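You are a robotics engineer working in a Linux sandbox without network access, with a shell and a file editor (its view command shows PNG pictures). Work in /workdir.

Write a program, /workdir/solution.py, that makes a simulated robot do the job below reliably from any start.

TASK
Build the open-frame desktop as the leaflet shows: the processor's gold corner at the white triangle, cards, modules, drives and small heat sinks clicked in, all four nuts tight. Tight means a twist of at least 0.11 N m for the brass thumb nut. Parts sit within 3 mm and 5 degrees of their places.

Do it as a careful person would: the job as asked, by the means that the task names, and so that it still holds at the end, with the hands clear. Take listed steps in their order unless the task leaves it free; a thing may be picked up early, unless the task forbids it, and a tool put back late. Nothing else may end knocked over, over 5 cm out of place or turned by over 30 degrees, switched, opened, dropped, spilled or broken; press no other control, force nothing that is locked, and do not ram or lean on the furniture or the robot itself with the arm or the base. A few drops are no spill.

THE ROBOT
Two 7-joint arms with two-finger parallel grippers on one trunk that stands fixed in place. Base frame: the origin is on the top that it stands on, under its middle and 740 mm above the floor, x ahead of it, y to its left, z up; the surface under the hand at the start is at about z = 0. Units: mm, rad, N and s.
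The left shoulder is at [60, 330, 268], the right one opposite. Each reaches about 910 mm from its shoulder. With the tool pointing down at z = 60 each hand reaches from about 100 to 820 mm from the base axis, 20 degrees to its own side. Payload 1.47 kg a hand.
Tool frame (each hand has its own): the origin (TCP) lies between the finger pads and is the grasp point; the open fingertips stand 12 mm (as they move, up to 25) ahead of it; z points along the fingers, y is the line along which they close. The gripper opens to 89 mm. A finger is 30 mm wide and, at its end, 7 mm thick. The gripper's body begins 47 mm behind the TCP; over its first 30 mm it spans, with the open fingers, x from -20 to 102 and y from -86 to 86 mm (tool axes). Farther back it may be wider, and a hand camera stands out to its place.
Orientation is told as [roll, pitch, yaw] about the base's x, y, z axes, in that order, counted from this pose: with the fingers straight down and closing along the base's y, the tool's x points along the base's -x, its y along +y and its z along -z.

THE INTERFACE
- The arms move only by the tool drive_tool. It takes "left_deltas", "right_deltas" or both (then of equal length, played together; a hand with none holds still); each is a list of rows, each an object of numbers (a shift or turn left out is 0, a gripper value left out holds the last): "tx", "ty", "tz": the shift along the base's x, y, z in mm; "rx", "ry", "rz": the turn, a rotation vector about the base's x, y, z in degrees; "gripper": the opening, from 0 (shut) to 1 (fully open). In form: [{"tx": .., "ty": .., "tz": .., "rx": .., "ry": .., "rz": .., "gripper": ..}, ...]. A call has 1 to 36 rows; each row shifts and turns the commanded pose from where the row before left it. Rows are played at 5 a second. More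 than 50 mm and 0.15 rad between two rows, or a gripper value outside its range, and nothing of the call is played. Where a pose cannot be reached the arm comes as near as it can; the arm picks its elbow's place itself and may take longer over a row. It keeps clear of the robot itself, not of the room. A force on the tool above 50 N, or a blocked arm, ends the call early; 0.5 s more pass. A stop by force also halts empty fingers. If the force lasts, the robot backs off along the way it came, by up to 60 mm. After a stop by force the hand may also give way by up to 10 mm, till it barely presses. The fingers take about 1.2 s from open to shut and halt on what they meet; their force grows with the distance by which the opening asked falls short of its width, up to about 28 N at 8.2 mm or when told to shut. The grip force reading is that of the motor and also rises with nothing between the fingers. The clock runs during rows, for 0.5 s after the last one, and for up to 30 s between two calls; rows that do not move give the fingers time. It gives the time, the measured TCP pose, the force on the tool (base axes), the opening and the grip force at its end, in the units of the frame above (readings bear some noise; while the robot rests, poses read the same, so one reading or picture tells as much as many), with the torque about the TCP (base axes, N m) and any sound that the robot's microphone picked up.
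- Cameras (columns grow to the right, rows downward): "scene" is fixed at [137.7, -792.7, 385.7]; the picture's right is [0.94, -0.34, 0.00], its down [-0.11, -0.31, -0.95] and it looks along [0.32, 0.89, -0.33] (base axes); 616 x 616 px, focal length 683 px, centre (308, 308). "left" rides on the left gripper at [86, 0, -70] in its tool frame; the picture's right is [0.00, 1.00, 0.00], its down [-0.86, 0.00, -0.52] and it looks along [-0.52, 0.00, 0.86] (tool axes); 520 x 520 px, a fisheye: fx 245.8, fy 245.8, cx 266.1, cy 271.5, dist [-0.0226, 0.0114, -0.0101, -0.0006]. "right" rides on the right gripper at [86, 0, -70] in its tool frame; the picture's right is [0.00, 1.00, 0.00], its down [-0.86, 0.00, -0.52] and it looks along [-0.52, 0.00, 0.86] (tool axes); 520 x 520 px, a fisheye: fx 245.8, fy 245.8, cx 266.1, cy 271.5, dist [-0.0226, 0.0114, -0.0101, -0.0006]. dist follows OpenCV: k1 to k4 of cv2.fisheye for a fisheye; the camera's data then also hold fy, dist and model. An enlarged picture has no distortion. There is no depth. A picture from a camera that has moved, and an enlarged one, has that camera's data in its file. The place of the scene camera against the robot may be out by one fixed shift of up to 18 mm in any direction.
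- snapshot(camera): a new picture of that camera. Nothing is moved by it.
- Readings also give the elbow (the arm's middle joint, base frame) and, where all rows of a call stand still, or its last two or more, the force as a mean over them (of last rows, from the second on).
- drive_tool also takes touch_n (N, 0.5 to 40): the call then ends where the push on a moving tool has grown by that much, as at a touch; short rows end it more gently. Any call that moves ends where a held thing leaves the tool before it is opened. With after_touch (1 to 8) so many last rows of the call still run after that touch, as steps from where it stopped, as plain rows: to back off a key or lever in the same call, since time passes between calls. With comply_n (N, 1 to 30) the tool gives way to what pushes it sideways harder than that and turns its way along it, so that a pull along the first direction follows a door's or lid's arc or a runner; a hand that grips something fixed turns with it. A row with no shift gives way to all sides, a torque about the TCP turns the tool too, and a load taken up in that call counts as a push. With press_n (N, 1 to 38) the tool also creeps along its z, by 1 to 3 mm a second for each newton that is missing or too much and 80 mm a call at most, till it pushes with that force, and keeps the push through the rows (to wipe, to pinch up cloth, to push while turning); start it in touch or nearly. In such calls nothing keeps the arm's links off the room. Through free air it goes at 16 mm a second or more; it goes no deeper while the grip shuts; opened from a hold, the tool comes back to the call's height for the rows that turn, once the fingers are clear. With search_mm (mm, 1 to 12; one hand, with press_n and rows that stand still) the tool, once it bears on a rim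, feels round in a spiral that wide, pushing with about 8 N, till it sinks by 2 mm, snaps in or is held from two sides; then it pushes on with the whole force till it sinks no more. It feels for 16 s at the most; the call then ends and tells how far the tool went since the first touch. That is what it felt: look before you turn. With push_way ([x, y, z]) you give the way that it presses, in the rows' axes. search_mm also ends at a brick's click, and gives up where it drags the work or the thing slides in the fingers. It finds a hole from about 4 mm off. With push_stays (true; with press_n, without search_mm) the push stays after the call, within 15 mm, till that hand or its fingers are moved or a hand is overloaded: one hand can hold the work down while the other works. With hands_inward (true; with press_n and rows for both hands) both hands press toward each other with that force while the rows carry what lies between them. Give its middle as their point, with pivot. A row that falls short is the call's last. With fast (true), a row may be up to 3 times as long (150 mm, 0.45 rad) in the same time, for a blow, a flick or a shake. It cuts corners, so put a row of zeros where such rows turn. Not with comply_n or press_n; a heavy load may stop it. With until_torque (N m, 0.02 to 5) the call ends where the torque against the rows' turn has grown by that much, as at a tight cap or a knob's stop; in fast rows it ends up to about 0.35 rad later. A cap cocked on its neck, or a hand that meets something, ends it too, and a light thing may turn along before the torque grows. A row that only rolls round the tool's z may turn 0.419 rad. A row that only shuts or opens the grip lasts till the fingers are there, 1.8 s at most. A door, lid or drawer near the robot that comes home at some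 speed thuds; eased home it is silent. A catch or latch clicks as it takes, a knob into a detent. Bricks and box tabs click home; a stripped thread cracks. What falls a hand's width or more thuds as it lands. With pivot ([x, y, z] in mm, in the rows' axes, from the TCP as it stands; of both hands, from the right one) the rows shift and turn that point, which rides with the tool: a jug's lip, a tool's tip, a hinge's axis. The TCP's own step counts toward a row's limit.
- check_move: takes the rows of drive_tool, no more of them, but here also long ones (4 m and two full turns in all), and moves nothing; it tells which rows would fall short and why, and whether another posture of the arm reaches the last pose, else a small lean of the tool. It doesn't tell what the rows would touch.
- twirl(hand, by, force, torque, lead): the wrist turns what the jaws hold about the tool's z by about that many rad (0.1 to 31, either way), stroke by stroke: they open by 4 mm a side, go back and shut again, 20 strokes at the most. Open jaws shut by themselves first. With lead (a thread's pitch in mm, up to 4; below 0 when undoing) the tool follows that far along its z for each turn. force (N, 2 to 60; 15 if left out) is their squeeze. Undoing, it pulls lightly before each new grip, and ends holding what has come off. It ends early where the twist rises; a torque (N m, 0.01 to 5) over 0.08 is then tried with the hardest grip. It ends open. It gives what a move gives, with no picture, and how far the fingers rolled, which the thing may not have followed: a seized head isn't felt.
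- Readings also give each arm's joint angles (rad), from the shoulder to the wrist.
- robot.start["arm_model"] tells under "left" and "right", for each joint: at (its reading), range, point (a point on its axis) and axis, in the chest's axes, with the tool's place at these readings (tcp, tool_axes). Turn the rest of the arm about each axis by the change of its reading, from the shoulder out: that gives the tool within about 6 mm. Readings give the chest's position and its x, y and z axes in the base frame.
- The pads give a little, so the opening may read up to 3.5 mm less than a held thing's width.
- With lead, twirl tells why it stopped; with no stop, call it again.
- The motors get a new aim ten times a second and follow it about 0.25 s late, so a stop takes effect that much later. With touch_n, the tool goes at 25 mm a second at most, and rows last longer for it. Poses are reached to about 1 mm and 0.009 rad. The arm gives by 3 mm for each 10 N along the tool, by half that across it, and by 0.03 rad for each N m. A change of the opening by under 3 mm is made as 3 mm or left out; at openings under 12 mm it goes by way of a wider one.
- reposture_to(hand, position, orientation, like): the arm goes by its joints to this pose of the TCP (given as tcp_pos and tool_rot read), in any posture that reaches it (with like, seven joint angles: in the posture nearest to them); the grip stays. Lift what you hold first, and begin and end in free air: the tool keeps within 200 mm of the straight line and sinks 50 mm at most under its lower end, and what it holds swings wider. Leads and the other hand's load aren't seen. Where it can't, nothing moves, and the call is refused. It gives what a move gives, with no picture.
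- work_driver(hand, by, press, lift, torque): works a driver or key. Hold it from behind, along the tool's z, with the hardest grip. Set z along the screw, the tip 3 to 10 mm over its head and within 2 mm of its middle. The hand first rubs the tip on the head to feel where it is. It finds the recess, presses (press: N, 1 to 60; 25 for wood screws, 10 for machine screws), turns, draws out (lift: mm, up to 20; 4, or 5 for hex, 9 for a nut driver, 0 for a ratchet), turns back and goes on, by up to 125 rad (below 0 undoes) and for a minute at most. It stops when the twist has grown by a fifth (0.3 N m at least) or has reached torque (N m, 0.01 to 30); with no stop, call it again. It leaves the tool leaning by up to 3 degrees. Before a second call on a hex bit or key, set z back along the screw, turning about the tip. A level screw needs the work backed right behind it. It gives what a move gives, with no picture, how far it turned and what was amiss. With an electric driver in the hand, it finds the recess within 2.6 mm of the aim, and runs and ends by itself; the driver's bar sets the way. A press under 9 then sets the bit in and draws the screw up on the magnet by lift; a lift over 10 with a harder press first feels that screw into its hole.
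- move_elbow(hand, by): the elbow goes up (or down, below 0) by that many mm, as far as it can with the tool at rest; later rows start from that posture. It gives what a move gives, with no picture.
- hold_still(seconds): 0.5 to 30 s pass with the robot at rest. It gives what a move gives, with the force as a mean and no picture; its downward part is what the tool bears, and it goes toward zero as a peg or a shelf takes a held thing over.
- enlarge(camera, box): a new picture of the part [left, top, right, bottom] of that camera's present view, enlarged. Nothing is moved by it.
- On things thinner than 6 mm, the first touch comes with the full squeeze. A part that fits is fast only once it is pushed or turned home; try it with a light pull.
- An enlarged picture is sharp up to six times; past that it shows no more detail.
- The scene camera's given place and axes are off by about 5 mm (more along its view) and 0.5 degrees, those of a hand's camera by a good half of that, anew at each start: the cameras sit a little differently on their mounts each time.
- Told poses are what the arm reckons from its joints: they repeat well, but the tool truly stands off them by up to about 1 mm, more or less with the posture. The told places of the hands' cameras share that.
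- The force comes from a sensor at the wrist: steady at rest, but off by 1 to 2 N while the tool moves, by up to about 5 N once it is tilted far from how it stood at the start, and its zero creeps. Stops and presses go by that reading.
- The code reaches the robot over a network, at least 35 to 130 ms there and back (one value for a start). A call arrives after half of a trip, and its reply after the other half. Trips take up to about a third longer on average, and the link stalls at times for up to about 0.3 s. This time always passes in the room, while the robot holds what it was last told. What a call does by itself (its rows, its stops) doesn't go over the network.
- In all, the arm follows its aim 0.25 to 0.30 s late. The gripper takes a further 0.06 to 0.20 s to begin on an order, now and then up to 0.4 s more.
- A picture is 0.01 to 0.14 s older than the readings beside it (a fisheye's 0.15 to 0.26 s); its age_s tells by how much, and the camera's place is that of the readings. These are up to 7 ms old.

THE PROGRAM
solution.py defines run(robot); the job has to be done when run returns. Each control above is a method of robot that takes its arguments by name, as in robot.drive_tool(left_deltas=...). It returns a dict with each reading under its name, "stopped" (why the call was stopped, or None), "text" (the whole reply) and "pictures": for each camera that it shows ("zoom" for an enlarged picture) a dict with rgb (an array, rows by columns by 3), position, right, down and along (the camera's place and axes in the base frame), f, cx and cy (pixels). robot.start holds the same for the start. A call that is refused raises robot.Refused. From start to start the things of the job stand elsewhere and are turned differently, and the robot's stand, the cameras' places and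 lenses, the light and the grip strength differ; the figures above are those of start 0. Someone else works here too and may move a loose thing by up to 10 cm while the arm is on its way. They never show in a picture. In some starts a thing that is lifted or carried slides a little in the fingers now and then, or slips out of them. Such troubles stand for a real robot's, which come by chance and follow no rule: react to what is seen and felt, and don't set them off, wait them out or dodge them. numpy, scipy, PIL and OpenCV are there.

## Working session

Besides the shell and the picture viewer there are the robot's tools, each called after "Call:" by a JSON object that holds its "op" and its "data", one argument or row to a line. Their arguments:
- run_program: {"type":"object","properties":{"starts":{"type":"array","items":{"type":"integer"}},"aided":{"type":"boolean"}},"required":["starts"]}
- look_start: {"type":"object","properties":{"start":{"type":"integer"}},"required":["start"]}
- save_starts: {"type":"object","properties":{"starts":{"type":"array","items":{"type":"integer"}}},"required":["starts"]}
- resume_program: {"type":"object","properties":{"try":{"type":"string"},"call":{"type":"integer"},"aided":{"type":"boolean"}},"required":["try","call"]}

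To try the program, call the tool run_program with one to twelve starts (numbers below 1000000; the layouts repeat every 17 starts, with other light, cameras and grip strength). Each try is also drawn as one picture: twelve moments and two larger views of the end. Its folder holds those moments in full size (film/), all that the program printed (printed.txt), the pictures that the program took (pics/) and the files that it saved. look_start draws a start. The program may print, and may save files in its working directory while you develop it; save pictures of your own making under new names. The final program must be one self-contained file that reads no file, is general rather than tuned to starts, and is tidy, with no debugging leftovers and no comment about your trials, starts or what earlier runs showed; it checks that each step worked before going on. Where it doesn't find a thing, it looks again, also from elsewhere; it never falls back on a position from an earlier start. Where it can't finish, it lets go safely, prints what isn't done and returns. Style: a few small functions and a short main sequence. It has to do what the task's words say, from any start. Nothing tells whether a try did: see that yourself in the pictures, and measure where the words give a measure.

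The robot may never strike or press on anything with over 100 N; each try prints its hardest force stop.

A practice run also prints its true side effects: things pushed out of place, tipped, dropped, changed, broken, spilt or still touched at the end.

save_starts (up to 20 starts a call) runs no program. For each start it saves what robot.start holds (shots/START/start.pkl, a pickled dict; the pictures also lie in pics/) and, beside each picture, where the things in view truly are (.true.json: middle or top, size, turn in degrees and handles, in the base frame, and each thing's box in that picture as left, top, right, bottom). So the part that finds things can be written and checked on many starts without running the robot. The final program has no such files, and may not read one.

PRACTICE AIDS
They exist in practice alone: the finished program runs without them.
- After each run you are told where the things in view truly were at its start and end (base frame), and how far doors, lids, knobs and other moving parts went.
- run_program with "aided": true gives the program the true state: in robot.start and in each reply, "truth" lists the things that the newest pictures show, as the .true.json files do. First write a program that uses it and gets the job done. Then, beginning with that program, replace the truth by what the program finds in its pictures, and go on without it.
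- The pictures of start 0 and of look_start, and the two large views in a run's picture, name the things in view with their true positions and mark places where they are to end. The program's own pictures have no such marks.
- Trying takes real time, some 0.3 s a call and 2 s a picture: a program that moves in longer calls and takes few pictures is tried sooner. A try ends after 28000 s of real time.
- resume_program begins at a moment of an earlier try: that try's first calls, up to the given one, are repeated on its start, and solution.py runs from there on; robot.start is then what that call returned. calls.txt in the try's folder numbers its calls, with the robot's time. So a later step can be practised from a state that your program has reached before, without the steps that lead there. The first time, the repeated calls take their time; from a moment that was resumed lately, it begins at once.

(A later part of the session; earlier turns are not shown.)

```bash
cd /workdir; cat src/k_work.py src/l_main.py
```

```text
# ---------------------------------------------------------------- handling parts

def measure(thing, view, spread, wide, others, axes=np.eye(4), stretch=0.0, rivals=()):
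    """A thing's pose and quality of fit in one view."""
    def fitted(guess, leeway):
        return fit(thing.shape, guess, [view], np.array(leeway), others, axes, stretch=stretch)

    return refit(fitted, thing.place, spread, wide, rivals)


def take(bench, arm, part, grip, joints):
    """Closes the hand on a part that lies ready or that the other hand shows. Gives the force on the empty hand."""
    width, expected = grip.widths[0], part.place
    arm.open_to(width + 2 * SLACK)
    try:
        arm.travel(joints, bench.scene(arm))
    except Trouble:
        part.shun(arm, grip)
        raise
    others = bench.sights(part) + [(hand_shape(round(arm.other.gap)), arm.other.place)]
    height, tilt = (1.5, 0.015) if arm.other.held or part.strayed else (0.4, 0.005)
    yaw = 0.005 if part.base in bench.racks else 0.03
    place, quality = measure(part, arm.look_at(part.outline(8)), [1.5, 1.5, height, tilt, tilt, yaw],
                             [4, 4, 2 * height, 0.04, 0.04, 3 * yaw], others, stretch=part.stretch)
    part.put(place, part.base)
    if quality < 0.1 or not part.is_near(expected, 7, 0.3):
        raise Trouble(f"the {part.name} is no longer where it was")

    def pinched(short):
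        return part.body.at(place).clearance(between_fingers(width).at(backed(tool, short))) < 0

    tool = place @ grip.tools[0]
    free, idle, shallow = arm.slide(backed(tool, 45), speed=80), arm.force, not pinched(4.5)
    free = free and arm.slide(backed(tool, 1.5 * shallow), speed=20, touch_n=5)
    if free and shallow:
        arm.open_to(width + 2)
        free = arm.slide(backed(tool, -3), speed=8, touch_n=4)
    if not free:
        arm.slide(backed(arm.place, 0.5))
    short = placed(inv(arm.place), tool[:3, 3])[2]
    if pinched(short + 1.5):
        arm.open_to(0)
        if max(0.25, width - 4) < arm.gap < width + 4.5:
            arm.held, arm.held_gap, part.tried = part, arm.gap, []
            part.put(backed(arm.place, -short) @ inv(grip.tools[0]), arm)
            return idle
    part.shun(arm, grip)
    withdraw(arm, max(width, arm.gap - SLACK))
    raise Trouble(f"the fingers missed the {part.name}")


def withdraw(arm, width):
    """Opens the hand and takes it back."""
    arm.held = None
    arm.open_to(width + 2 * SLACK)
    arm.slide(backed(arm.place, APPROACH), speed=100)


def check_hold(bench, arm):
    """Measures how the part sits in the hand, where it may have slid or turned. Tells whether that is about as it was."""
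    part, expected, closing = arm.held, arm.held.place, arm.place[:3, 1]
    if part.hidden_by(arm):
        return True
    pads, down = pose(placed(arm.place, (fingertip(arm.gap) - 8) * Z)), closing[2] * closing - Z
    slid = np.array([pads @ pose(way * down, turn * closing) @ inv(pads) @ expected
                     for way, turn in itertools.product((0, 6, 12, 18, 24), (-0.2, 0, 0.2))])
    rivals = [*slid[part.body.at(slid).clearance(between_fingers(arm.gap).at(arm.place)) < 0], *(expected @ turn for turn in part.lookalikes)]
    view = arm.look_at(part.outline(8))
    place, quality = measure(part, view, [0.45, 0.3, 2.8, 0.008, 0.009, 0.008], [4, 0.4, 4, 0.012, 0.12, 0.012],
                             bench.sights(part), arm.place, part.stretch, rivals)
    if quality > 0.1:
        part.put(part.marked(place, view), arm)
    return part.is_near(expected, 6, 0.15)


def check_frame(bench, arm, seat):
    """Measures where the frame stands, by the camera that is to guide the hand. Tells whether it showed there clearly."""
    frame, others = bench.frame, bench.sights(bench.frame)
    if seat[2, 3] > bench.fan.seat[2, 3]:
        frame, others = bench.frame_with_fan, bench.sights(bench.frame, bench.fan)
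        frame.put(bench.frame.place)
    points = frame.shape.edges[0]
    view = arm.look_at(placed(frame.place, points[np.linalg.norm((points - seat[:3, 3])[:, :2], axis=1) < 75]), 115)
    place, quality = measure(frame, view, [1.2, 1.2, 0.6, 0.003, 0.003, 0.005], [4, 4, 0.6, 0.003, 0.003, 0.02], others)
    bench.frame.put(place)
    return quality > 0.16


def is_in_seat(bench, part):
    return any(part.is_near(raised(bench.frame.place @ seat, 2), 4, 0.3) for seat in part.seats)


def lies_home(bench, part):
    """Tells whether the part is one that is only laid in, and lies where it should."""
    loose = not part.clicks and not isinstance(part, Nut)
    return loose and any(part.is_near(bench.frame.place @ seat, 2, 3 * DEG) for seat in part.seats)


def pick(bench, part):
    """Finds the part and lifts it. Tells whether it did, or else the part lies home or holds fast in its seat."""
    views = locate(bench, part)
    part.put(part.marked(part.place, views[0]))
    if lies_home(bench, part):
        return False
    part.tried.append(part.middle)
    arm, (grip, *_) = choose(bench, part, [(arm, at_pick(bench, arm, part, part.grips)[0]) for arm in bench.arms])
    usable_grip, joints = at_pick(bench, arm, part, grip)
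    if np.isinf(usable_grip.costs[0]):
        part.shun(arm, grip)
        raise Trouble(f"the {part.name} is out of reach")
    in_seat = is_in_seat(bench, part)
    on_rack = min(part.body.at(part.place).clearance(rack.body.at(rack.place)) for rack in bench.racks) < 2
    pull = 1.7 + part.shape.radius / 60 if on_rack else 4 if in_seat else 12
    bench.make_way(arm)
    idle, start = take(bench, arm, part, grip, joints[0])[2], arm.place
    if arm.slide(raised(start, 22), speed=25, touch_n=pull + 2.5 + max(0, arm.force[2] - idle)) and idle - arm.force[2] < pull:
        arm.slide(raised(start, LIFT), speed=80)
        return True
    arm.slide(start, speed=25, touch_n=10)
    part.put(part.place)
    part.shun(arm, grip)
    withdraw(arm, arm.gap)
    if not in_seat:
        raise Trouble(f"the {part.name} sticks")
    return False


def held_grip(arm):
    return Grips(inv(arm.held.local)[None], np.array([arm.gap + 1]), np.zeros(1))


def hand_over(bench, giver, grip):
    part = giver.held
    give_joints, take_joints = meeting(bench, giver, part, grip)
    bench.go(giver, give_joints)
    if check_hold(bench, giver):
        take(bench, giver.other, part, grip, take_joints)
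        withdraw(giver, giver.gap)


def regrip(bench, part):
    """Passes the part from hand to hand till it is held so that it can go in."""
    for _ in range(5):
        arm = part.base
        check_hold(bench, arm)
        _, (_, *onward) = choose(bench, part, [(arm, held_grip(arm))])
        if not onward:
            return
        hand_over(bench, arm, onward[0])
    raise Trouble(f"the {part.name} keeps changing hands")


def lay_down(bench, arm):
    """Puts what the hand holds on a free spot of the table."""
    hand, scene = arm.hand(), bench.scene(arm, parked=True)
    spots = pose(RNG.uniform((170, -350, 0), (480, 550, 0), (400, 3)))
    spots = spots[np.argsort(-Boxes.of([(-30, 30, -30, 30, 45, 50)]).at(spots).clearance(scene, 90).round())[:40]]
    reach = (hand.poses[:, 2, 3] + hand.extent()[:, 2]).max()
    tools = spots @ downward(reach * Z, RNG.uniform(-np.pi, np.pi, len(spots)))
    joints, found = arm.postures([raised(tools, 25), tools], hand, scene, 15)
    if not found.any():
        raise Trouble(f"there is no room to put the {arm.held.name} down")
    bench.go(arm, joints[found.argmax()])
    arm.lower(40)
    arm.lose()
    withdraw(arm, arm.gap + 20)


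# ---------------------------------------------------------------- setting parts in

def height_above(bench, part, seat):
    return part.middle[2] - placed(bench.frame.place @ seat, part.shape.middle)[2]


def offer(bench, arm, doubting=True):
    """Brings the held part just above its seat, and gives that seat."""
    part = arm.held
    costs, (seat,), (joints,) = at_seat(bench, arm, part, held_grip(arm))
    if np.isinf(costs[0]):
        raise Trouble(f"the {part.name} cannot be set in as it is held")
    bench.go(arm, joints)
    for height in (8, 3):
        if not check_hold(bench, arm):
            arm.slide(raised(arm.place, part.depth + HOVER - height_above(bench, part, seat)), speed=50)
            raise Trouble(f"the {part.name} has moved in the fingers")
        if not check_frame(bench, arm, seat) and doubting and height > 3:
            follow(bench, bench.frame, views_round(bench, bench.frame, 2))
            return offer(bench, arm, False)
        arm.slide(raised(bench.frame.place @ seat, part.depth + height) @ inv(part.local), speed=3 * height, touch_n=4)
    return seat


def feel_in(bench, arm, seat):
    """Lowers the held part into its seat. It feels for the mouth if it lands on the rim, and rocks if it jams there."""
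    part, clicks, mouth = arm.held, arm.clicks, raised(bench.frame.place @ seat, arm.held.depth)
    foot = np.r_[placed(mouth, part.shape.middle)[:2], bench.frame.place[2, 3] + part.seat[2, 3] + part.depth]
    for way in (None, 2.5, Z, arm.place[:3, 1], 4, Z):
        if np.ndim(way):
            arm.rock(foot, 1.6 * DEG * way)
        elif way:
            arm.feel_round(way)
        arm.lower(height_above(bench, part, seat) + 8)
        if arm.clicks > clicks or height_above(bench, part, seat) < part.entered:
            break
    if isinstance(part, Nut):
        arm.feel_round(2.5)
    missed = height_above(bench, part, seat) >= part.entered or np.linalg.norm((part.middle - foot)[:2]) > 4
    if missed and arm.clicks == clicks and not part.hidden_by(arm):
        arm.slide(raised(arm.place, part.depth + HOVER - height_above(bench, part, seat)), speed=30)
        raise Trouble(f"the {part.name} does not go in")


def stand_over(bench, part, height, gap, cost_of):
    """Brings the nearest hand that can over the part's seat, fingers down. Gives it, and its pose with their tips at height."""
    tools = part.seat @ downward((height + fingertip(gap)) * Z, np.arange(0, 360, 15) * DEG)
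    for arm in sorted(bench.arms, key=lambda arm: np.linalg.norm(arm.place[:3, 3] - part.middle)):
        scene, lowest = bench.scene(arm, part, parked=True), bench.frame.place @ tools
        joints, found = arm.postures([raised(lowest, 40), lowest], hand_boxes(gap), scene, 5)
        costs = np.where(found & (hand_boxes(gap).at(lowest).clearance(scene) > 2), cost_of(arm, tools, joints), np.inf)
        if np.isfinite(costs.min()):
            arm.open_to(gap)
            bench.go(arm, joints[costs.argmin()])
            check_frame(bench, arm, part.seat)
            return arm, bench.frame.place @ tools[costs.argmin()]
    raise Trouble(f"no hand gets at the {part.name}")


def press_home(bench, part):
    """Presses on the part with shut fingertips that lie across it. Tells whether it clicked."""
    def cost_of(arm, tools, joints):
        crossing = np.abs(tools[:, 0, 0])
        return np.where(crossing > 0.6, np.abs(joints - arm.joints).max(1) - 3 * crossing, np.inf)

    arm, lowest = stand_over(bench, part, part.shape.high[2] - 3, 0, cost_of)
    clicks = arm.clicks
    if arm.slide(raised(lowest, 12), speed=40, touch_n=4) and not arm.lower(26):
        arm.slide(raised(lowest, 40), speed=60)
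        return False
    arm.press(42)
    arm.slide(raised(lowest, 40), speed=60)
    return arm.clicks > clicks


def roll_home(bench, coin):
    """Rolls a coin cell that stands loose in its socket on by steps, and presses after each. Tells whether it clicked."""
    def cost_of(arm, tools, joints):
        return np.where(np.abs(tools[:, 0, 1]) > 0.99, strain(joints), np.inf)

    arm, upright = stand_over(bench, coin, 13, 3 + 2 * SLACK, cost_of)
    before, after = (pose(coin.middle, way * 12 * DEG * upright[:3, 1]) @ pose(-coin.middle) @ upright for way in (-1, 1))
    clicks = arm.clicks
    arm.slide(raised(before, 15), speed=40)
    for _ in range(22):
        arm.slide(before, speed=20, touch_n=6)
        arm.open_to(0)
        if arm.clicks > clicks or not 2 < arm.gap < 5:
            break
        arm.slide(raised(after, 4), speed=25, touch_n=8)
        arm.lower(5)
        arm.press(30)
        arm.open_to(3 + 2 * SLACK)
    withdraw(arm, 3)
    return arm.clicks > clicks


def click_in(bench, part):
    """Makes a part click that stands in its seat. Tells whether it did."""
    return press_home(bench, part) or (roll_home if isinstance(part, Coin) else press_home)(bench, part)


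def turn_nut(arm, nut, lowest, way):
    """Turns a nut by one stroke, in the middle of the wrist's range, where the elbow keeps still. Tells what stopped it."""
    middle = raised(lowest, max(0.5, 3.5 - nut.turned * nut.pitch / (2 * np.pi)))
    if not all(arm.slide(middle @ pose(turn=roll * Z), speed=25, touch_n=5) for roll in (0, -way * nut.stroke / 2)):
        return "a touch"
    reply = arm.call("twirl", hand=arm.side, by=way * nut.stroke, lead=way * nut.pitch, torque=0.16)
    nut.turned += way * max(0.5, abs(reply.get("fingers rolled", 0)))
    return (reply["stopped"] or "") if arm.gap > nut.width else "an empty grip"


def screw_down(bench, nut):
    """Turns a nut down its stud, and tells whether it got as far as it was to go. One that jams early is undone again."""
    arm, lowest = stand_over(bench, nut, 3.5, nut.width + 2 * SLACK, lambda arm, tools, joints: strain(joints) + np.abs(joints[:, 6]))
    seen = lowest = levelled(lowest, lowest[2, 3])
    stop = ""
    while nut.turned < (72 if nut.snug else 28) and (not stop or "too hard" in stop):
        stop = turn_nut(arm, nut, lowest, 1)
        drawn = (0.6 * lowest + 0.4 * arm.place - seen)[:3, 3] * [1, 1, 0]  # the stud draws the hand toward its axis
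        lowest = pose(drawn.clip(-3.5, 3.5)) @ seen
    jammed = "torque" in stop and nut.turned < 24
    while jammed and nut.turned > -3 and not turn_nut(arm, nut, lowest, -1):
        pass
    withdraw(arm, nut.width)
    return not jammed if "torque" in stop else not nut.snug and nut.turned >= 28


def is_seated(bench, arm, part):
    """Tells whether the part shows at its place."""
    view, seat = arm.look_at(part.outline(8)), part.place
    place, quality = measure(part, view, [0.8, 0.8, 0.5, 0.008, 0.008, 0.01], [3, 3, 2, 0.08, 0.08, 0.06], bench.sights(part), stretch=part.stretch)
    part.put(part.marked(place, view))
    seated = quality > 0.15 and part.is_near(seat, part.leeway, 4 * DEG)
    part.put(seat, bench.frame)
    return seated


def set_in(bench, arm):
    """Sets the held part into its seat, makes it fast and lets go. Tells whether it is home."""
    part, clicks = arm.held, arm.clicks
    seat, width = offer(bench, arm), arm.gap
    feel_in(bench, arm, seat)
    if isinstance(part, Nut):
        part.turned = 0.0
    elif arm.clicks == clicks:
        arm.press(26 if part.clicks else 7)
    height, part.strayed = height_above(bench, part, seat), True
    part.put(bench.frame.place @ seat, bench.frame)
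    withdraw(arm, width)
    if isinstance(part, Nut):
        return screw_down(bench, part)
    if part.clicks:
        return arm.clicks > clicks or click_in(bench, part)
    return height < part.down and is_seated(bench, arm, part)


def make_fast(bench, part):
    """Finishes a part that has caught in its seat by itself. Tells whether it is home."""
    part.put(part.place, bench.frame)
    if isinstance(part, Nut):
        return screw_down(bench, part)
    if part.clicks:
        return press_home(bench, part) or height_above(bench, part, part.seat) < 1.5
    return lies_home(bench, part)


def install(bench, part):
    """Gets a part into its place, taking it up again from wherever a failed attempt has left it."""
    failures = 0
    for _ in range(9):
        try:
            if isinstance(part.base, Arm) or pick(bench, part):
                regrip(bench, part)
                part.done = set_in(bench, part.base)
            else:
                part.done = make_fast(bench, part)
            if part.done:
                return
            raise Trouble(f"the {part.name} is not home")
        except Exception as trouble:
            print(f"{part.name}: {trouble}")
            failures = failures + 1 if isinstance(part.base, Arm) else 0
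        if failures > 1:
            part.shun(part.base, held_grip(part.base))
            with contextlib.suppress(Trouble, Slip):
                lay_down(bench, part.base)


def tighten(bench, nuts):
    """Draws the nuts tight crosswise, and goes round twice, so that the fan stays level and none is left slack."""
    for nut in 2 * nuts:
        started, nut.done, nut.snug = nut.done, False, True
        with contextlib.suppress(Trouble):
            nut.done = started and screw_down(bench, nut)
        if not nut.done:
            install(bench, nut)
def is_blocked(bench, part):
    """Tells whether another part lies on this one, or no grip gets at it."""
    covered = any(part.body.at(raised(part.place, 15)).clearance(other.body.at(other.place)) < 0
                  and other.middle[2] > part.middle[2] for other in bench.parts if other is not part)
    return covered or all(np.isinf(at_pick(bench, arm, part, part.grips)[0].costs.min()) for arm in bench.arms)


def clear_away(bench):
    """Puts down what the hands still hold, and takes them out of the way."""
    for arm in bench.arms:
        with contextlib.suppress(Trouble, Slip):
            if arm.held:
                lay_down(bench, arm)
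    for arm in bench.arms:
        with contextlib.suppress(Trouble, Slip):
            bench.make_way(arm)


def run(robot):
    bench = Bench(robot)
    try:
        survey(bench)
        for step in bench.steps:
            for part in sorted(step, key=lambda part: is_blocked(bench, part)):
                install(bench, part)
            if isinstance(step[0], Nut):
                tighten(bench, step)
            if not all(part.done for part in step):
                break
    except Exception as trouble:
        print(trouble)
    clear_away(bench)
    undone = [part.name for part in bench.parts if not part.done]
    print("Not done: " + ", ".join(undone) if undone else "The desktop is built.")
```

```bash
cd /workdir; cat src/j_plan.py src/e_robot.py src/h_bench.py
```

```text
# ---------------------------------------------------------------- choosing grips

APPROACH = 65.0  # how far short of a grip the hand stops to look
LIFT = 60.0
HOVER = 40.0  # how far above its seat's mouth a part stops
HANDOVER = 3.0  # the cost of passing a part to the other hand


def kinds_of(tools, costs):
    """The usable grips from the cheapest on, the cheapest one of each way of turning the hand, and each grip's way."""
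    order = np.argsort(costs)[:np.isfinite(costs).sum()]
    _, firsts, kinds = np.unique(tools[order, :3, :3].round(2) + 0, axis=0, return_index=True, return_inverse=True)
    return order, order[firsts], kinds.ravel()


def usable(bench, arm, part, grips, place, stops_of, most_lean):
    """The cost of each grip with the part at a place, infinite where the arm cannot use it, and the postures to arrive in."""
    scene, tools = bench.scene(arm, part, parked=True), place @ grips.tools
    lean = np.arccos(np.clip(-tools[:, 2, 2], -1, 1))
    upright, gaps, joints = (lean < most_lean) & np.isfinite(grips.costs), np.zeros(len(tools)), np.zeros((len(tools), 7))
    made = grips.costs == 0  # a grip that the hand already has is kept if it nearly fits
    gaps[upright] = grips[upright].clearance(place, scene + arm.links[:2]) + 1.5 * made[upright]
    costs = np.where(gaps > 0.8, grips.costs + 1.5 / np.maximum(gaps, 0.8) + 3 * (lean / most_lean) ** 1.5, np.inf)
    order, firsts, kinds = kinds_of(tools, costs)
    if len(order):
        postures, found = arm.postures(stops_of(tools[firsts]), hand_boxes(30), scene, 5)
        costs[order] += np.where(found, strain(postures) + part.mishaps[arm] / 2, np.inf)[kinds]
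        joints[order] = postures[kinds]
    return Grips(grips.tools, grips.widths, costs), joints


def at_pick(bench, arm, part, grips):
    return usable(bench, arm, part, grips, part.place, lambda tools: [backed(tools, APPROACH), tools, raised(tools, LIFT)], 80 * DEG)


def at_seat(bench, arm, part, grips):
    """The cost of setting the part in with each grip, the best of its seats for that, and the postures to arrive in."""
    def stops(tools):
        return [raised(tools, part.depth + HOVER), tools, backed(tools, APPROACH)]

    options = [usable(bench, arm, part, grips, bench.frame.place @ seat, stops, 50 * DEG) for seat in part.seats]
    costs, joints = np.array([option.costs for option, _ in options]), np.array([joints for _, joints in options])
    costs += np.linalg.norm(placed(inv(part.seat) @ part.seats[:, None] @ grips.tools, 15 * Z)[..., :2], axis=-1) / 30
    best = costs.argmin(0)
    return costs.min(0), part.seats[best], joints[best, np.arange(len(best))]


def handed_on(part, grips):
    """The part's grips with the cost of taking it over from one of the given grips, and from which."""
    firsts = kinds_of(grips.tools, grips.costs)[1]
    givers = firsts[np.argsort(grips.costs[firsts] + RNG.random(len(firsts)))[:30]]
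    costs = np.full((len(givers), len(part.grips.costs)), np.inf)
    for row, giver in zip(costs, givers):
        apart = part.grips.tools[:, :3, 2] @ grips.tools[giver, :3, 2] < 0.3
        gaps = part.grips[apart].clearance(np.eye(4), hand_boxes(grips.widths[giver], SLACK).at(grips.tools[giver]))
        row[apart] = np.where(gaps > 2, grips.costs[giver] + HANDOVER + 4 / np.maximum(gaps, 2), np.inf)
    return Grips(part.grips.tools, part.grips.widths, part.grips.costs + costs.min(0)), givers[costs.argmin(0)]


def choose(bench, part, options):
    """From pairs of an arm and its possible grips: the best arm, and the grips by which the part goes from hand to hand."""
    best, least = None, np.inf
    stages = [(arm, [grips], []) for arm, grips in options]
    for first, layers, links in stages:
        if np.isfinite(layers[-1].costs).any():
            costs = at_seat(bench, first.other if len(links) % 2 else first, part, layers[-1])[0]
            if costs.min() < least:
                chain = [np.argmin(costs + 0.1 * RNG.random(len(costs)))]
                for link in links[::-1]:
                    chain.insert(0, link[chain[0]])
                best, least = (first, [layer[[k]] for layer, k in zip(layers, chain)]), costs.min()
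            if len(links) < 2 and layers[-1].costs.min() + HANDOVER + 2 < least:
                takers, link = handed_on(part, layers[-1])
                stages.append((first, layers + [takers], links + [link]))
    if best is None:
        raise Trouble(f"no grip gets the {part.name} into its place")
    return best


def hemmed_in(arm, joints, other_joints):
    """For pairs of postures, whether the other arm stands in this one's straight way to where it parks."""
    steps = joints + np.linspace(0.2, 1, 10)[:, None, None] ** 2 * (PARKED - joints)
    return arm.boxes(steps).clearance(arm.other.boxes(other_joints)).min(0) < 15


def meeting(bench, giver, part, grip):
    """Postures of both arms in which the giver shows the part, and the other hand stands ready for the grip."""
    taker, count = giver.other, 3000
    places = pose(RNG.uniform((220, -150, 130), (450, 200, 320), (count, 3)), Rotation.random(count, RNG).as_rotvec())
    gives, takes = places @ inv(part.local), places @ grip.tools[0]
    natural = sum(tools[:, :3, 2] @ unit(np.array([100, -arm.foot[1], -400])) for arm, tools in ((giver, gives), (taker, takes)))
    chosen = np.argsort(-natural)[:120]
    gives, takes, scene = gives[chosen], takes[chosen], bench.scene(giver, parked=True)
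    give_joints, given = giver.postures([gives, backed(gives, APPROACH)], giver.hand(), scene, 20)
    take_joints, taken = taker.postures([backed(takes, APPROACH), takes], hand_boxes(grip.widths[0], SLACK),
                                        bench.scene(taker, part, parked=True), 20)
    closed = taker.solve(takes, take_joints, rounds=8)[0]
    room = np.minimum(giver.boxes(give_joints).clearance(taker.link_boxes(closed)),
                      giver.link_boxes(give_joints).clearance(taker.boxes(closed)))
    fitting = np.flatnonzero(given & taken & (room > 15))
    if not len(fitting):
        raise Trouble(f"the hands cannot meet at the {part.name}")
    give_joints, take_joints, closed = give_joints[fitting], take_joints[fitting], closed[fitting]
    opened = giver.solve(backed(gives[fitting], APPROACH), give_joints, rounds=8)[0]
    costs = strain(give_joints) + strain(take_joints) + places[chosen[fitting], 2, 3] / 200
    costs += 2 * hemmed_in(giver, opened, closed) + hemmed_in(taker, take_joints, give_joints)
    return give_joints[costs.argmin()], take_joints[costs.argmin()]
POSTURES = [(0, 0), (0.6, 0), (-0.6, 0), (0, 1.5), (0, -1.5), (1.1, 0), (-1.1, 0)]  # elbow swivel, wrist twist
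PARKED = np.array([0, -0.6, 0, 1.5, 0, 1.8, 0])
NO_BOXES = Boxes.of([])


def strain(joints):
    """How awkward postures are."""
    return (np.abs(joints[..., 2]) + np.abs(joints[..., 4]) + np.abs(joints[..., 6]) / 2) / 4 + 0.15 / np.abs(joints[..., 5])


class Arm(Kinematics):
    """One arm: its readings, its hand camera and its moves."""

    def __init__(self, robot, side):
        super().__init__(robot.start, side)
        self.robot, self.side = robot, side
        self.other, self.held, self.held_gap, self.clicks = None, None, 0.0, 0
        self.read(robot.start)
        self.aim = self.place
        self.mount = np.eye(4)  # the camera's true pose in its told one
        self.tint = tint_of(robot.start["pictures"][side]["rgb"][:345])
        self.first_view = self.view_of(robot.start["pictures"][side])

    def read(self, reply):
        self.joints, self.gap = np.array(reply[self.side + "_joint angles"]), reply[self.side + "_finger_gap"]
        turn = Rotation.from_euler("xyz", reply[self.side + "_tool_rot"]).as_rotvec()
        self.place = pose(reply[self.side + "_tcp_pos"], turn) @ TOOL_DOWN
        self.force = np.array(reply[self.side + "_contact_force"])

    def call(self, control, **arguments):
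        try:
            reply = getattr(self.robot, control)(**arguments)
        except self.robot.Refused as refusal:
            raise Refusal(f"{control} was refused: {refusal}") from None
        self.read(reply)
        self.other.read(reply)
        self.clicks += "snap" in reply.get("heard", "")
        if reply["stopped"] or control == "twirl" or "press_n" in arguments:
            self.aim = self.place
        for arm in (self, self.other):
            if arm.held and arm.gap < arm.held_gap / 2:
                raise Slip(f"the {arm.lose().name} slipped out of the fingers")
        return reply

    def lose(self):
        """Takes note that the held part now lies somewhere below the hand."""
        part, self.held = self.held, None
        part.put(raised(part.place, -part.outline()[:, 2].min()))
        part.strayed = True
        return part

    def hand(self):
        """The hand and what it holds, in the tool's axes."""
        return hand_boxes(self.gap) + (self.held.body.at(self.held.local) if self.held else NO_BOXES)

    def boxes(self, joints):
        return self.link_boxes(joints) + hand_boxes(self.gap).at(self.tool(joints))

    def room_for(self, joints, hand, scene, at_work=False):
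        """The clearance of the arm and of a hand on it from the arm itself and from the scene, which a hand at work may touch."""
        links, hand = self.link_boxes(joints), hand.at(self.tool(joints))
        return np.minimum.reduce([links[2:].clearance(scene) - 8, hand.clearance(NO_BOXES if at_work else scene),
                                  (hand + links[10:]).clearance(links[:5]), hand.clearance(links[5:10]) - 8,
                                  self.outreach(joints) - 55])

    def postures(self, stops, hand, scene, margin):
        """For each of many ways, a posture at its first stop from which the tool gets to the others; and whether there is one."""
        joints, found = np.zeros((len(stops[0]), 7)), np.zeros(len(stops[0]), bool)
        for swivel, twist in POSTURES:
            left = np.flatnonzero(~found)
            for k, tools in enumerate(stops):
                if len(left) and k == 0:
                    bent, reached = self.solve(tools[left], self.guess(tools[left], swivel, twist), swivel)
                    joints[left] = bent
                elif len(left):
                    bent, reached = self.solve(tools[left], joints[left], rounds=8)
                if len(left):
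                    left = left[reached][self.room_for(bent[reached], hand, scene, k > 0) >= (0 if k else margin)]
            found[left] = True
        return joints, found

    def route(self, goal, scene):
        """Postures by way of which the arm gets to the goal without touching anything."""
        hand, ends = self.hand(), np.array([self.joints, goal])
        margin = min(20, self.room_for(ends, hand, scene).min() - 1.5)

        def free(a, b):
            steps = np.linspace(a, b, 2 + int(np.abs(b - a).max() / 0.04))
            return self.room_for(steps, hand, scene).min() >= margin

        def detours(end, spread):
            tool = self.tool(end)
            shifts = np.array([0 * Z, 50 * Z, 110 * Z, 190 * Z, -spread * tool[:3, 2]] * 3)
            shifts[5:] += RNG.normal(0, spread, (10, 3))
            vias, reached = self.solve(pose(shifts) @ tool, end, rounds=10)
            return [end] + [via for via in vias[1:][reached[1:]] if free(end, via)]

        if free(*ends):
            return [goal]
        for spread in (40, 80, 120, 160):
            pairs = itertools.product(detours(ends[0], spread), detours(ends[1], spread))
            for a, b in sorted(pairs, key=lambda vias: np.abs(np.diff([ends[0], *vias, goal], axis=0)).sum())[1:50]:
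                if free(a, b):
                    return [via for via in (a, b) if np.abs(via - ends).max(1).min() > 1e-6] + [goal]
        raise Trouble(f"there is no free way for the {self.side} arm")

    def travel(self, goal, scene):
        if np.abs(goal - self.joints).max() > 0.04:
            for joints in self.route(goal, scene):
                self.swing(joints)

    def swing(self, goal, splits=3):
        """Goes straight by the joints: in stages, where the tool would stray far or the robot refuses the whole way."""
        tools = self.tool(np.linspace(self.joints, goal, 13))
        path, chord = tools[:, :3, 3], np.linspace(*tools[[0, -1], :3, 3], 13)
        reply = None
        if not splits or np.linalg.norm(path - chord, axis=1).max() < 120 and path[:, 2].min() > chord[:, 2].min() - 35:
            turn = Rotation.from_matrix((tools[-1] @ inv(TOOL_DOWN))[:3, :3]).as_euler("xyz")
            with contextlib.suppress(Refusal) if splits else contextlib.nullcontext():
                reply = self.call("reposture_to", hand=self.side, position=path[-1].tolist(), orientation=turn.tolist(), like=goal.tolist())
        if reply is None:
            self.swing((self.joints + goal) / 2, splits - 1)
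            self.swing(goal, splits - 1)
        elif reply["stopped"]:
            raise Trouble(reply["stopped"])
        else:
            self.aim = tools[-1]

    def drive(self, rows, **options):
        return self.call("drive_tool", **{self.side + "_deltas": rows}, **options)

    def slide(self, goal, speed=150, **options):
        """Takes the tool along a straight line. Tells whether it got there."""
        step = step_between(self.aim, goal)
        count = int(np.clip(np.ceil(max(np.linalg.norm(step[:3]) * 5 / speed, np.linalg.norm(step[3:]) / 0.12)), 1, 36))
        row = dict(zip(("tx", "ty", "tz", "rx", "ry", "rz"), (np.r_[step[:3], step[3:] / DEG] / count).tolist()))
        self.aim = goal
        return not self.drive([row] * count, **options)["stopped"]

    def lower(self, depth, speed=12):
        """Lowers the hand till it touches something. Tells whether it did."""
        return not self.slide(raised(self.aim, -depth), speed, touch_n=4)

    def press(self, force):
        """Pushes straight down in small steps, till something clicks, gives way or bears the force; then eases off."""
        clicks, start, idle = self.clicks, self.place, self.force
        for _ in range(18):
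            push, drift = self.force - idle, step_between(start, self.place)[:3]
            if self.clicks > clicks or push[2] > force - 1.5 or drift[2] < -3:
                break
            step = np.r_[np.clip(0.1 * push[:2] - 0.7 * drift[:2], -1, 1), -min(2 + push[2] / 4, 4, 0.4 * (force - push[2]))]
            self.slide(pose(step) @ self.aim)
        self.slide(self.place, speed=30)

    def feel_round(self, radius):
        self.drive([{"tz": 0}] * 5, press_n=10, push_way=[0, 0, -1], search_mm=radius)

    def rock(self, point, turn):
        """Pushes down while the tool turns about a point: to one side, to the other and back."""
        rows = [dict(zip(("rx", "ry", "rz"), (way * turn / DEG / 4).tolist())) for way in np.repeat((0, 1, -1, -1, 1), 4)]
        self.drive(rows, press_n=12, push_way=[0, 0, -1], pivot=(point - self.place[:3, 3]).tolist())

    def open_to(self, gap):
        self.drive([{"gripper": float(np.clip(gap / OPEN, 0, 1))}])

    def view_of(self, picture, points=None):
        return View(picture, self.mount, self.tint, [(hand_shape(round(self.gap)), self.place)], (self, self.joints, points))

    def look_at(self, points, widest=170):
        """An enlarged picture that holds the points."""
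        self.call("hold_still", seconds=0.5)
        pixels = pixels_of(self.first_view.lens, placed(inv(self.place @ CAMERA_IN_TOOL @ self.mount), points)).clip(60, 460)
        middle, half = (pixels.max(0) + pixels.min(0)) / 2, np.clip(np.ptp(pixels, axis=0).max() / 2, 42, widest)
        box = np.r_[middle - half, middle + half].clip(20, 500)
        return self.view_of(self.robot.enlarge(camera=self.side, box=box.tolist())["pictures"]["zoom"], points)

    def viewpoint(self, target, distance, scene, unlike=(), heading=None):
        """A posture from which the camera sees the target from above, if possible from a new side."""
        count = 160
        lean, bearing = 40 * DEG * RNG.random(count), 2 * np.pi * RNG.random(count)
        sights = pose(turn=lean[:, None] * np.c_[np.cos(bearing), np.sin(bearing), np.zeros(count)])
        yaw = 2 * np.pi * RNG.random(count) if heading is None else heading + RNG.normal(0, 0.2, count)
        cameras = pose(target) @ sights @ backed(downward(np.zeros(3), yaw), distance) @ pose(turn=np.pi / 2 * Z)
        tools = cameras @ pose(turn=-16 * DEG * X) @ inv(CAMERA_IN_TOOL)
        joints, found = self.postures([tools], self.hand(), scene, 20)
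        ray = Boxes.of([(0, 0, 0, 0, 60, distance - 130, 12)]).at(cameras)
        found &= np.minimum(ray.clearance(scene), ray.clearance(self.link_boxes(joints)) - 15) > 0
        cost = 2 * lean + 0.3 * np.abs(joints - self.joints).max(1) + np.abs(joints[:, 2]) / 2
        for view in unlike:
            cost += 4 * np.maximum(0, 0.55 - np.arccos(unit(target - view.camera[:3, 3]) @ cameras[:, :3, 2].T * 0.9999))
        if not found.any():
            raise Trouble(f"the {self.side} camera has no view of {np.round(target)}")
        return joints[np.argmin(np.where(found, cost, np.inf))]
# ---------------------------------------------------------------- the bench

class Bench:
    """The two arms, the room and the things in it."""

    def __init__(self, robot):
        self.arms = left, right = Arm(robot, "left"), Arm(robot, "right")
        left.other, right.other = right, left
        self.frame, self.leaflet = Thing("frame", FRAME, FRAME_BODY), Thing("leaflet", LEAFLET, LEAFLET_BODY)
        self.racks = (Rack("parts rack", PARTS_RACK, [(drive(colour), holder) for colour, holder in DRIVE_HOLDERS.items()]),
                      Rack("card rack", CARD_RACK, [(MEMORY, holder) for holder in MEMORY_HOLDERS.values()]))
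        self.steps = leaflet_steps(*self.racks)
        self.parts = [part for step in self.steps for part in step]
        self.fan, self.frame_with_fan = self.steps[3][0], Thing("frame", FRAME + FAN_ON_STUDS)
        self.first_views = []
        self.set_walls(680, table_edge([left.first_view], 1, 420) - 8)
        self.unknown = Boxes.of([(150, 900, -900, 900, 0, 115), (500, 900, -300, 500, 0, 270), (-200, 150, -900, 900, 0, 60)])

    def set_walls(self, back, left):
        self.back, self.left = back, left
        self.room = Boxes.of(TRUNK + [(-400, 1000, -900, 900, -200, 0), (back, 1000, -900, 900, 0, 1200),
                                      (-400, 1000, left, 1000, 0, 1200), (-400, 1000, left - 25, left, 260, 1200)])
        self.walls = Shape([box("grey", back, 1200, -1200, 1200, -1, 800), box("grey", -1200, 1200, left, 1200, -1, 800),
                            box("grey", -1200, -40, -1200, 1200, -1, 0), rod("grey", 0, 0, 52, 0, 150)]
                           + [rod("white", *arm.foot[:2], 66, 0, 150) for arm in self.arms]), np.eye(4)

    def found(self, *without):
        things = self.frame, self.leaflet, *self.racks, *self.parts
        return [thing for thing in things if thing.local is not None and thing not in without]

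    def sights(self, *without):
        return [thing.sight for thing in self.found(*without)]

    def bodies(self, *without):
        return sum((thing.body.at(thing.place) for thing in self.found(*without)), self.room)

    def scene(self, arm, *without, parked=False):
        """All that the arm must keep clear of, with the other arm where it is or parked."""
        return self.bodies(arm.held, *without) + self.unknown + arm.other.boxes(PARKED if parked else arm.other.joints)

    def park(self, arm):
        arm.travel(PARKED, self.scene(arm))

    def make_way(self, arm):
        """Parks the other arm, and before that this one if it stands in the other's way."""
        try:
            self.park(arm.other)
        except Trouble:
            self.park(arm)
            self.park(arm.other)

    def go(self, arm, joints):
        """Takes an arm to a posture, with the other one out of the way."""
        self.make_way(arm)
        arm.travel(joints, self.scene(arm))

    def look(self, points, distance, unlike=(), heading=None, arms=None):
        """A view of the points, by the nearest arm that can get one, with an empty hand if possible."""
        target = points.mean(0)
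        for arm in arms or sorted(self.arms, key=lambda arm: (bool(arm.held), np.linalg.norm(arm.foot - target))):
            with contextlib.suppress(Trouble):
                self.go(arm, arm.viewpoint(target, distance, self.scene(arm, parked=True), unlike, heading))
                return arm.look_at(points)
        raise Trouble(f"no camera gets a view of {np.round(target)}")

    def look_again(self, view):
        arm, joints, points = view.station
        self.go(arm, joints)
        if arm.gap < OPEN - 3:
            arm.open_to(OPEN)
        return arm.look_at(points)
```

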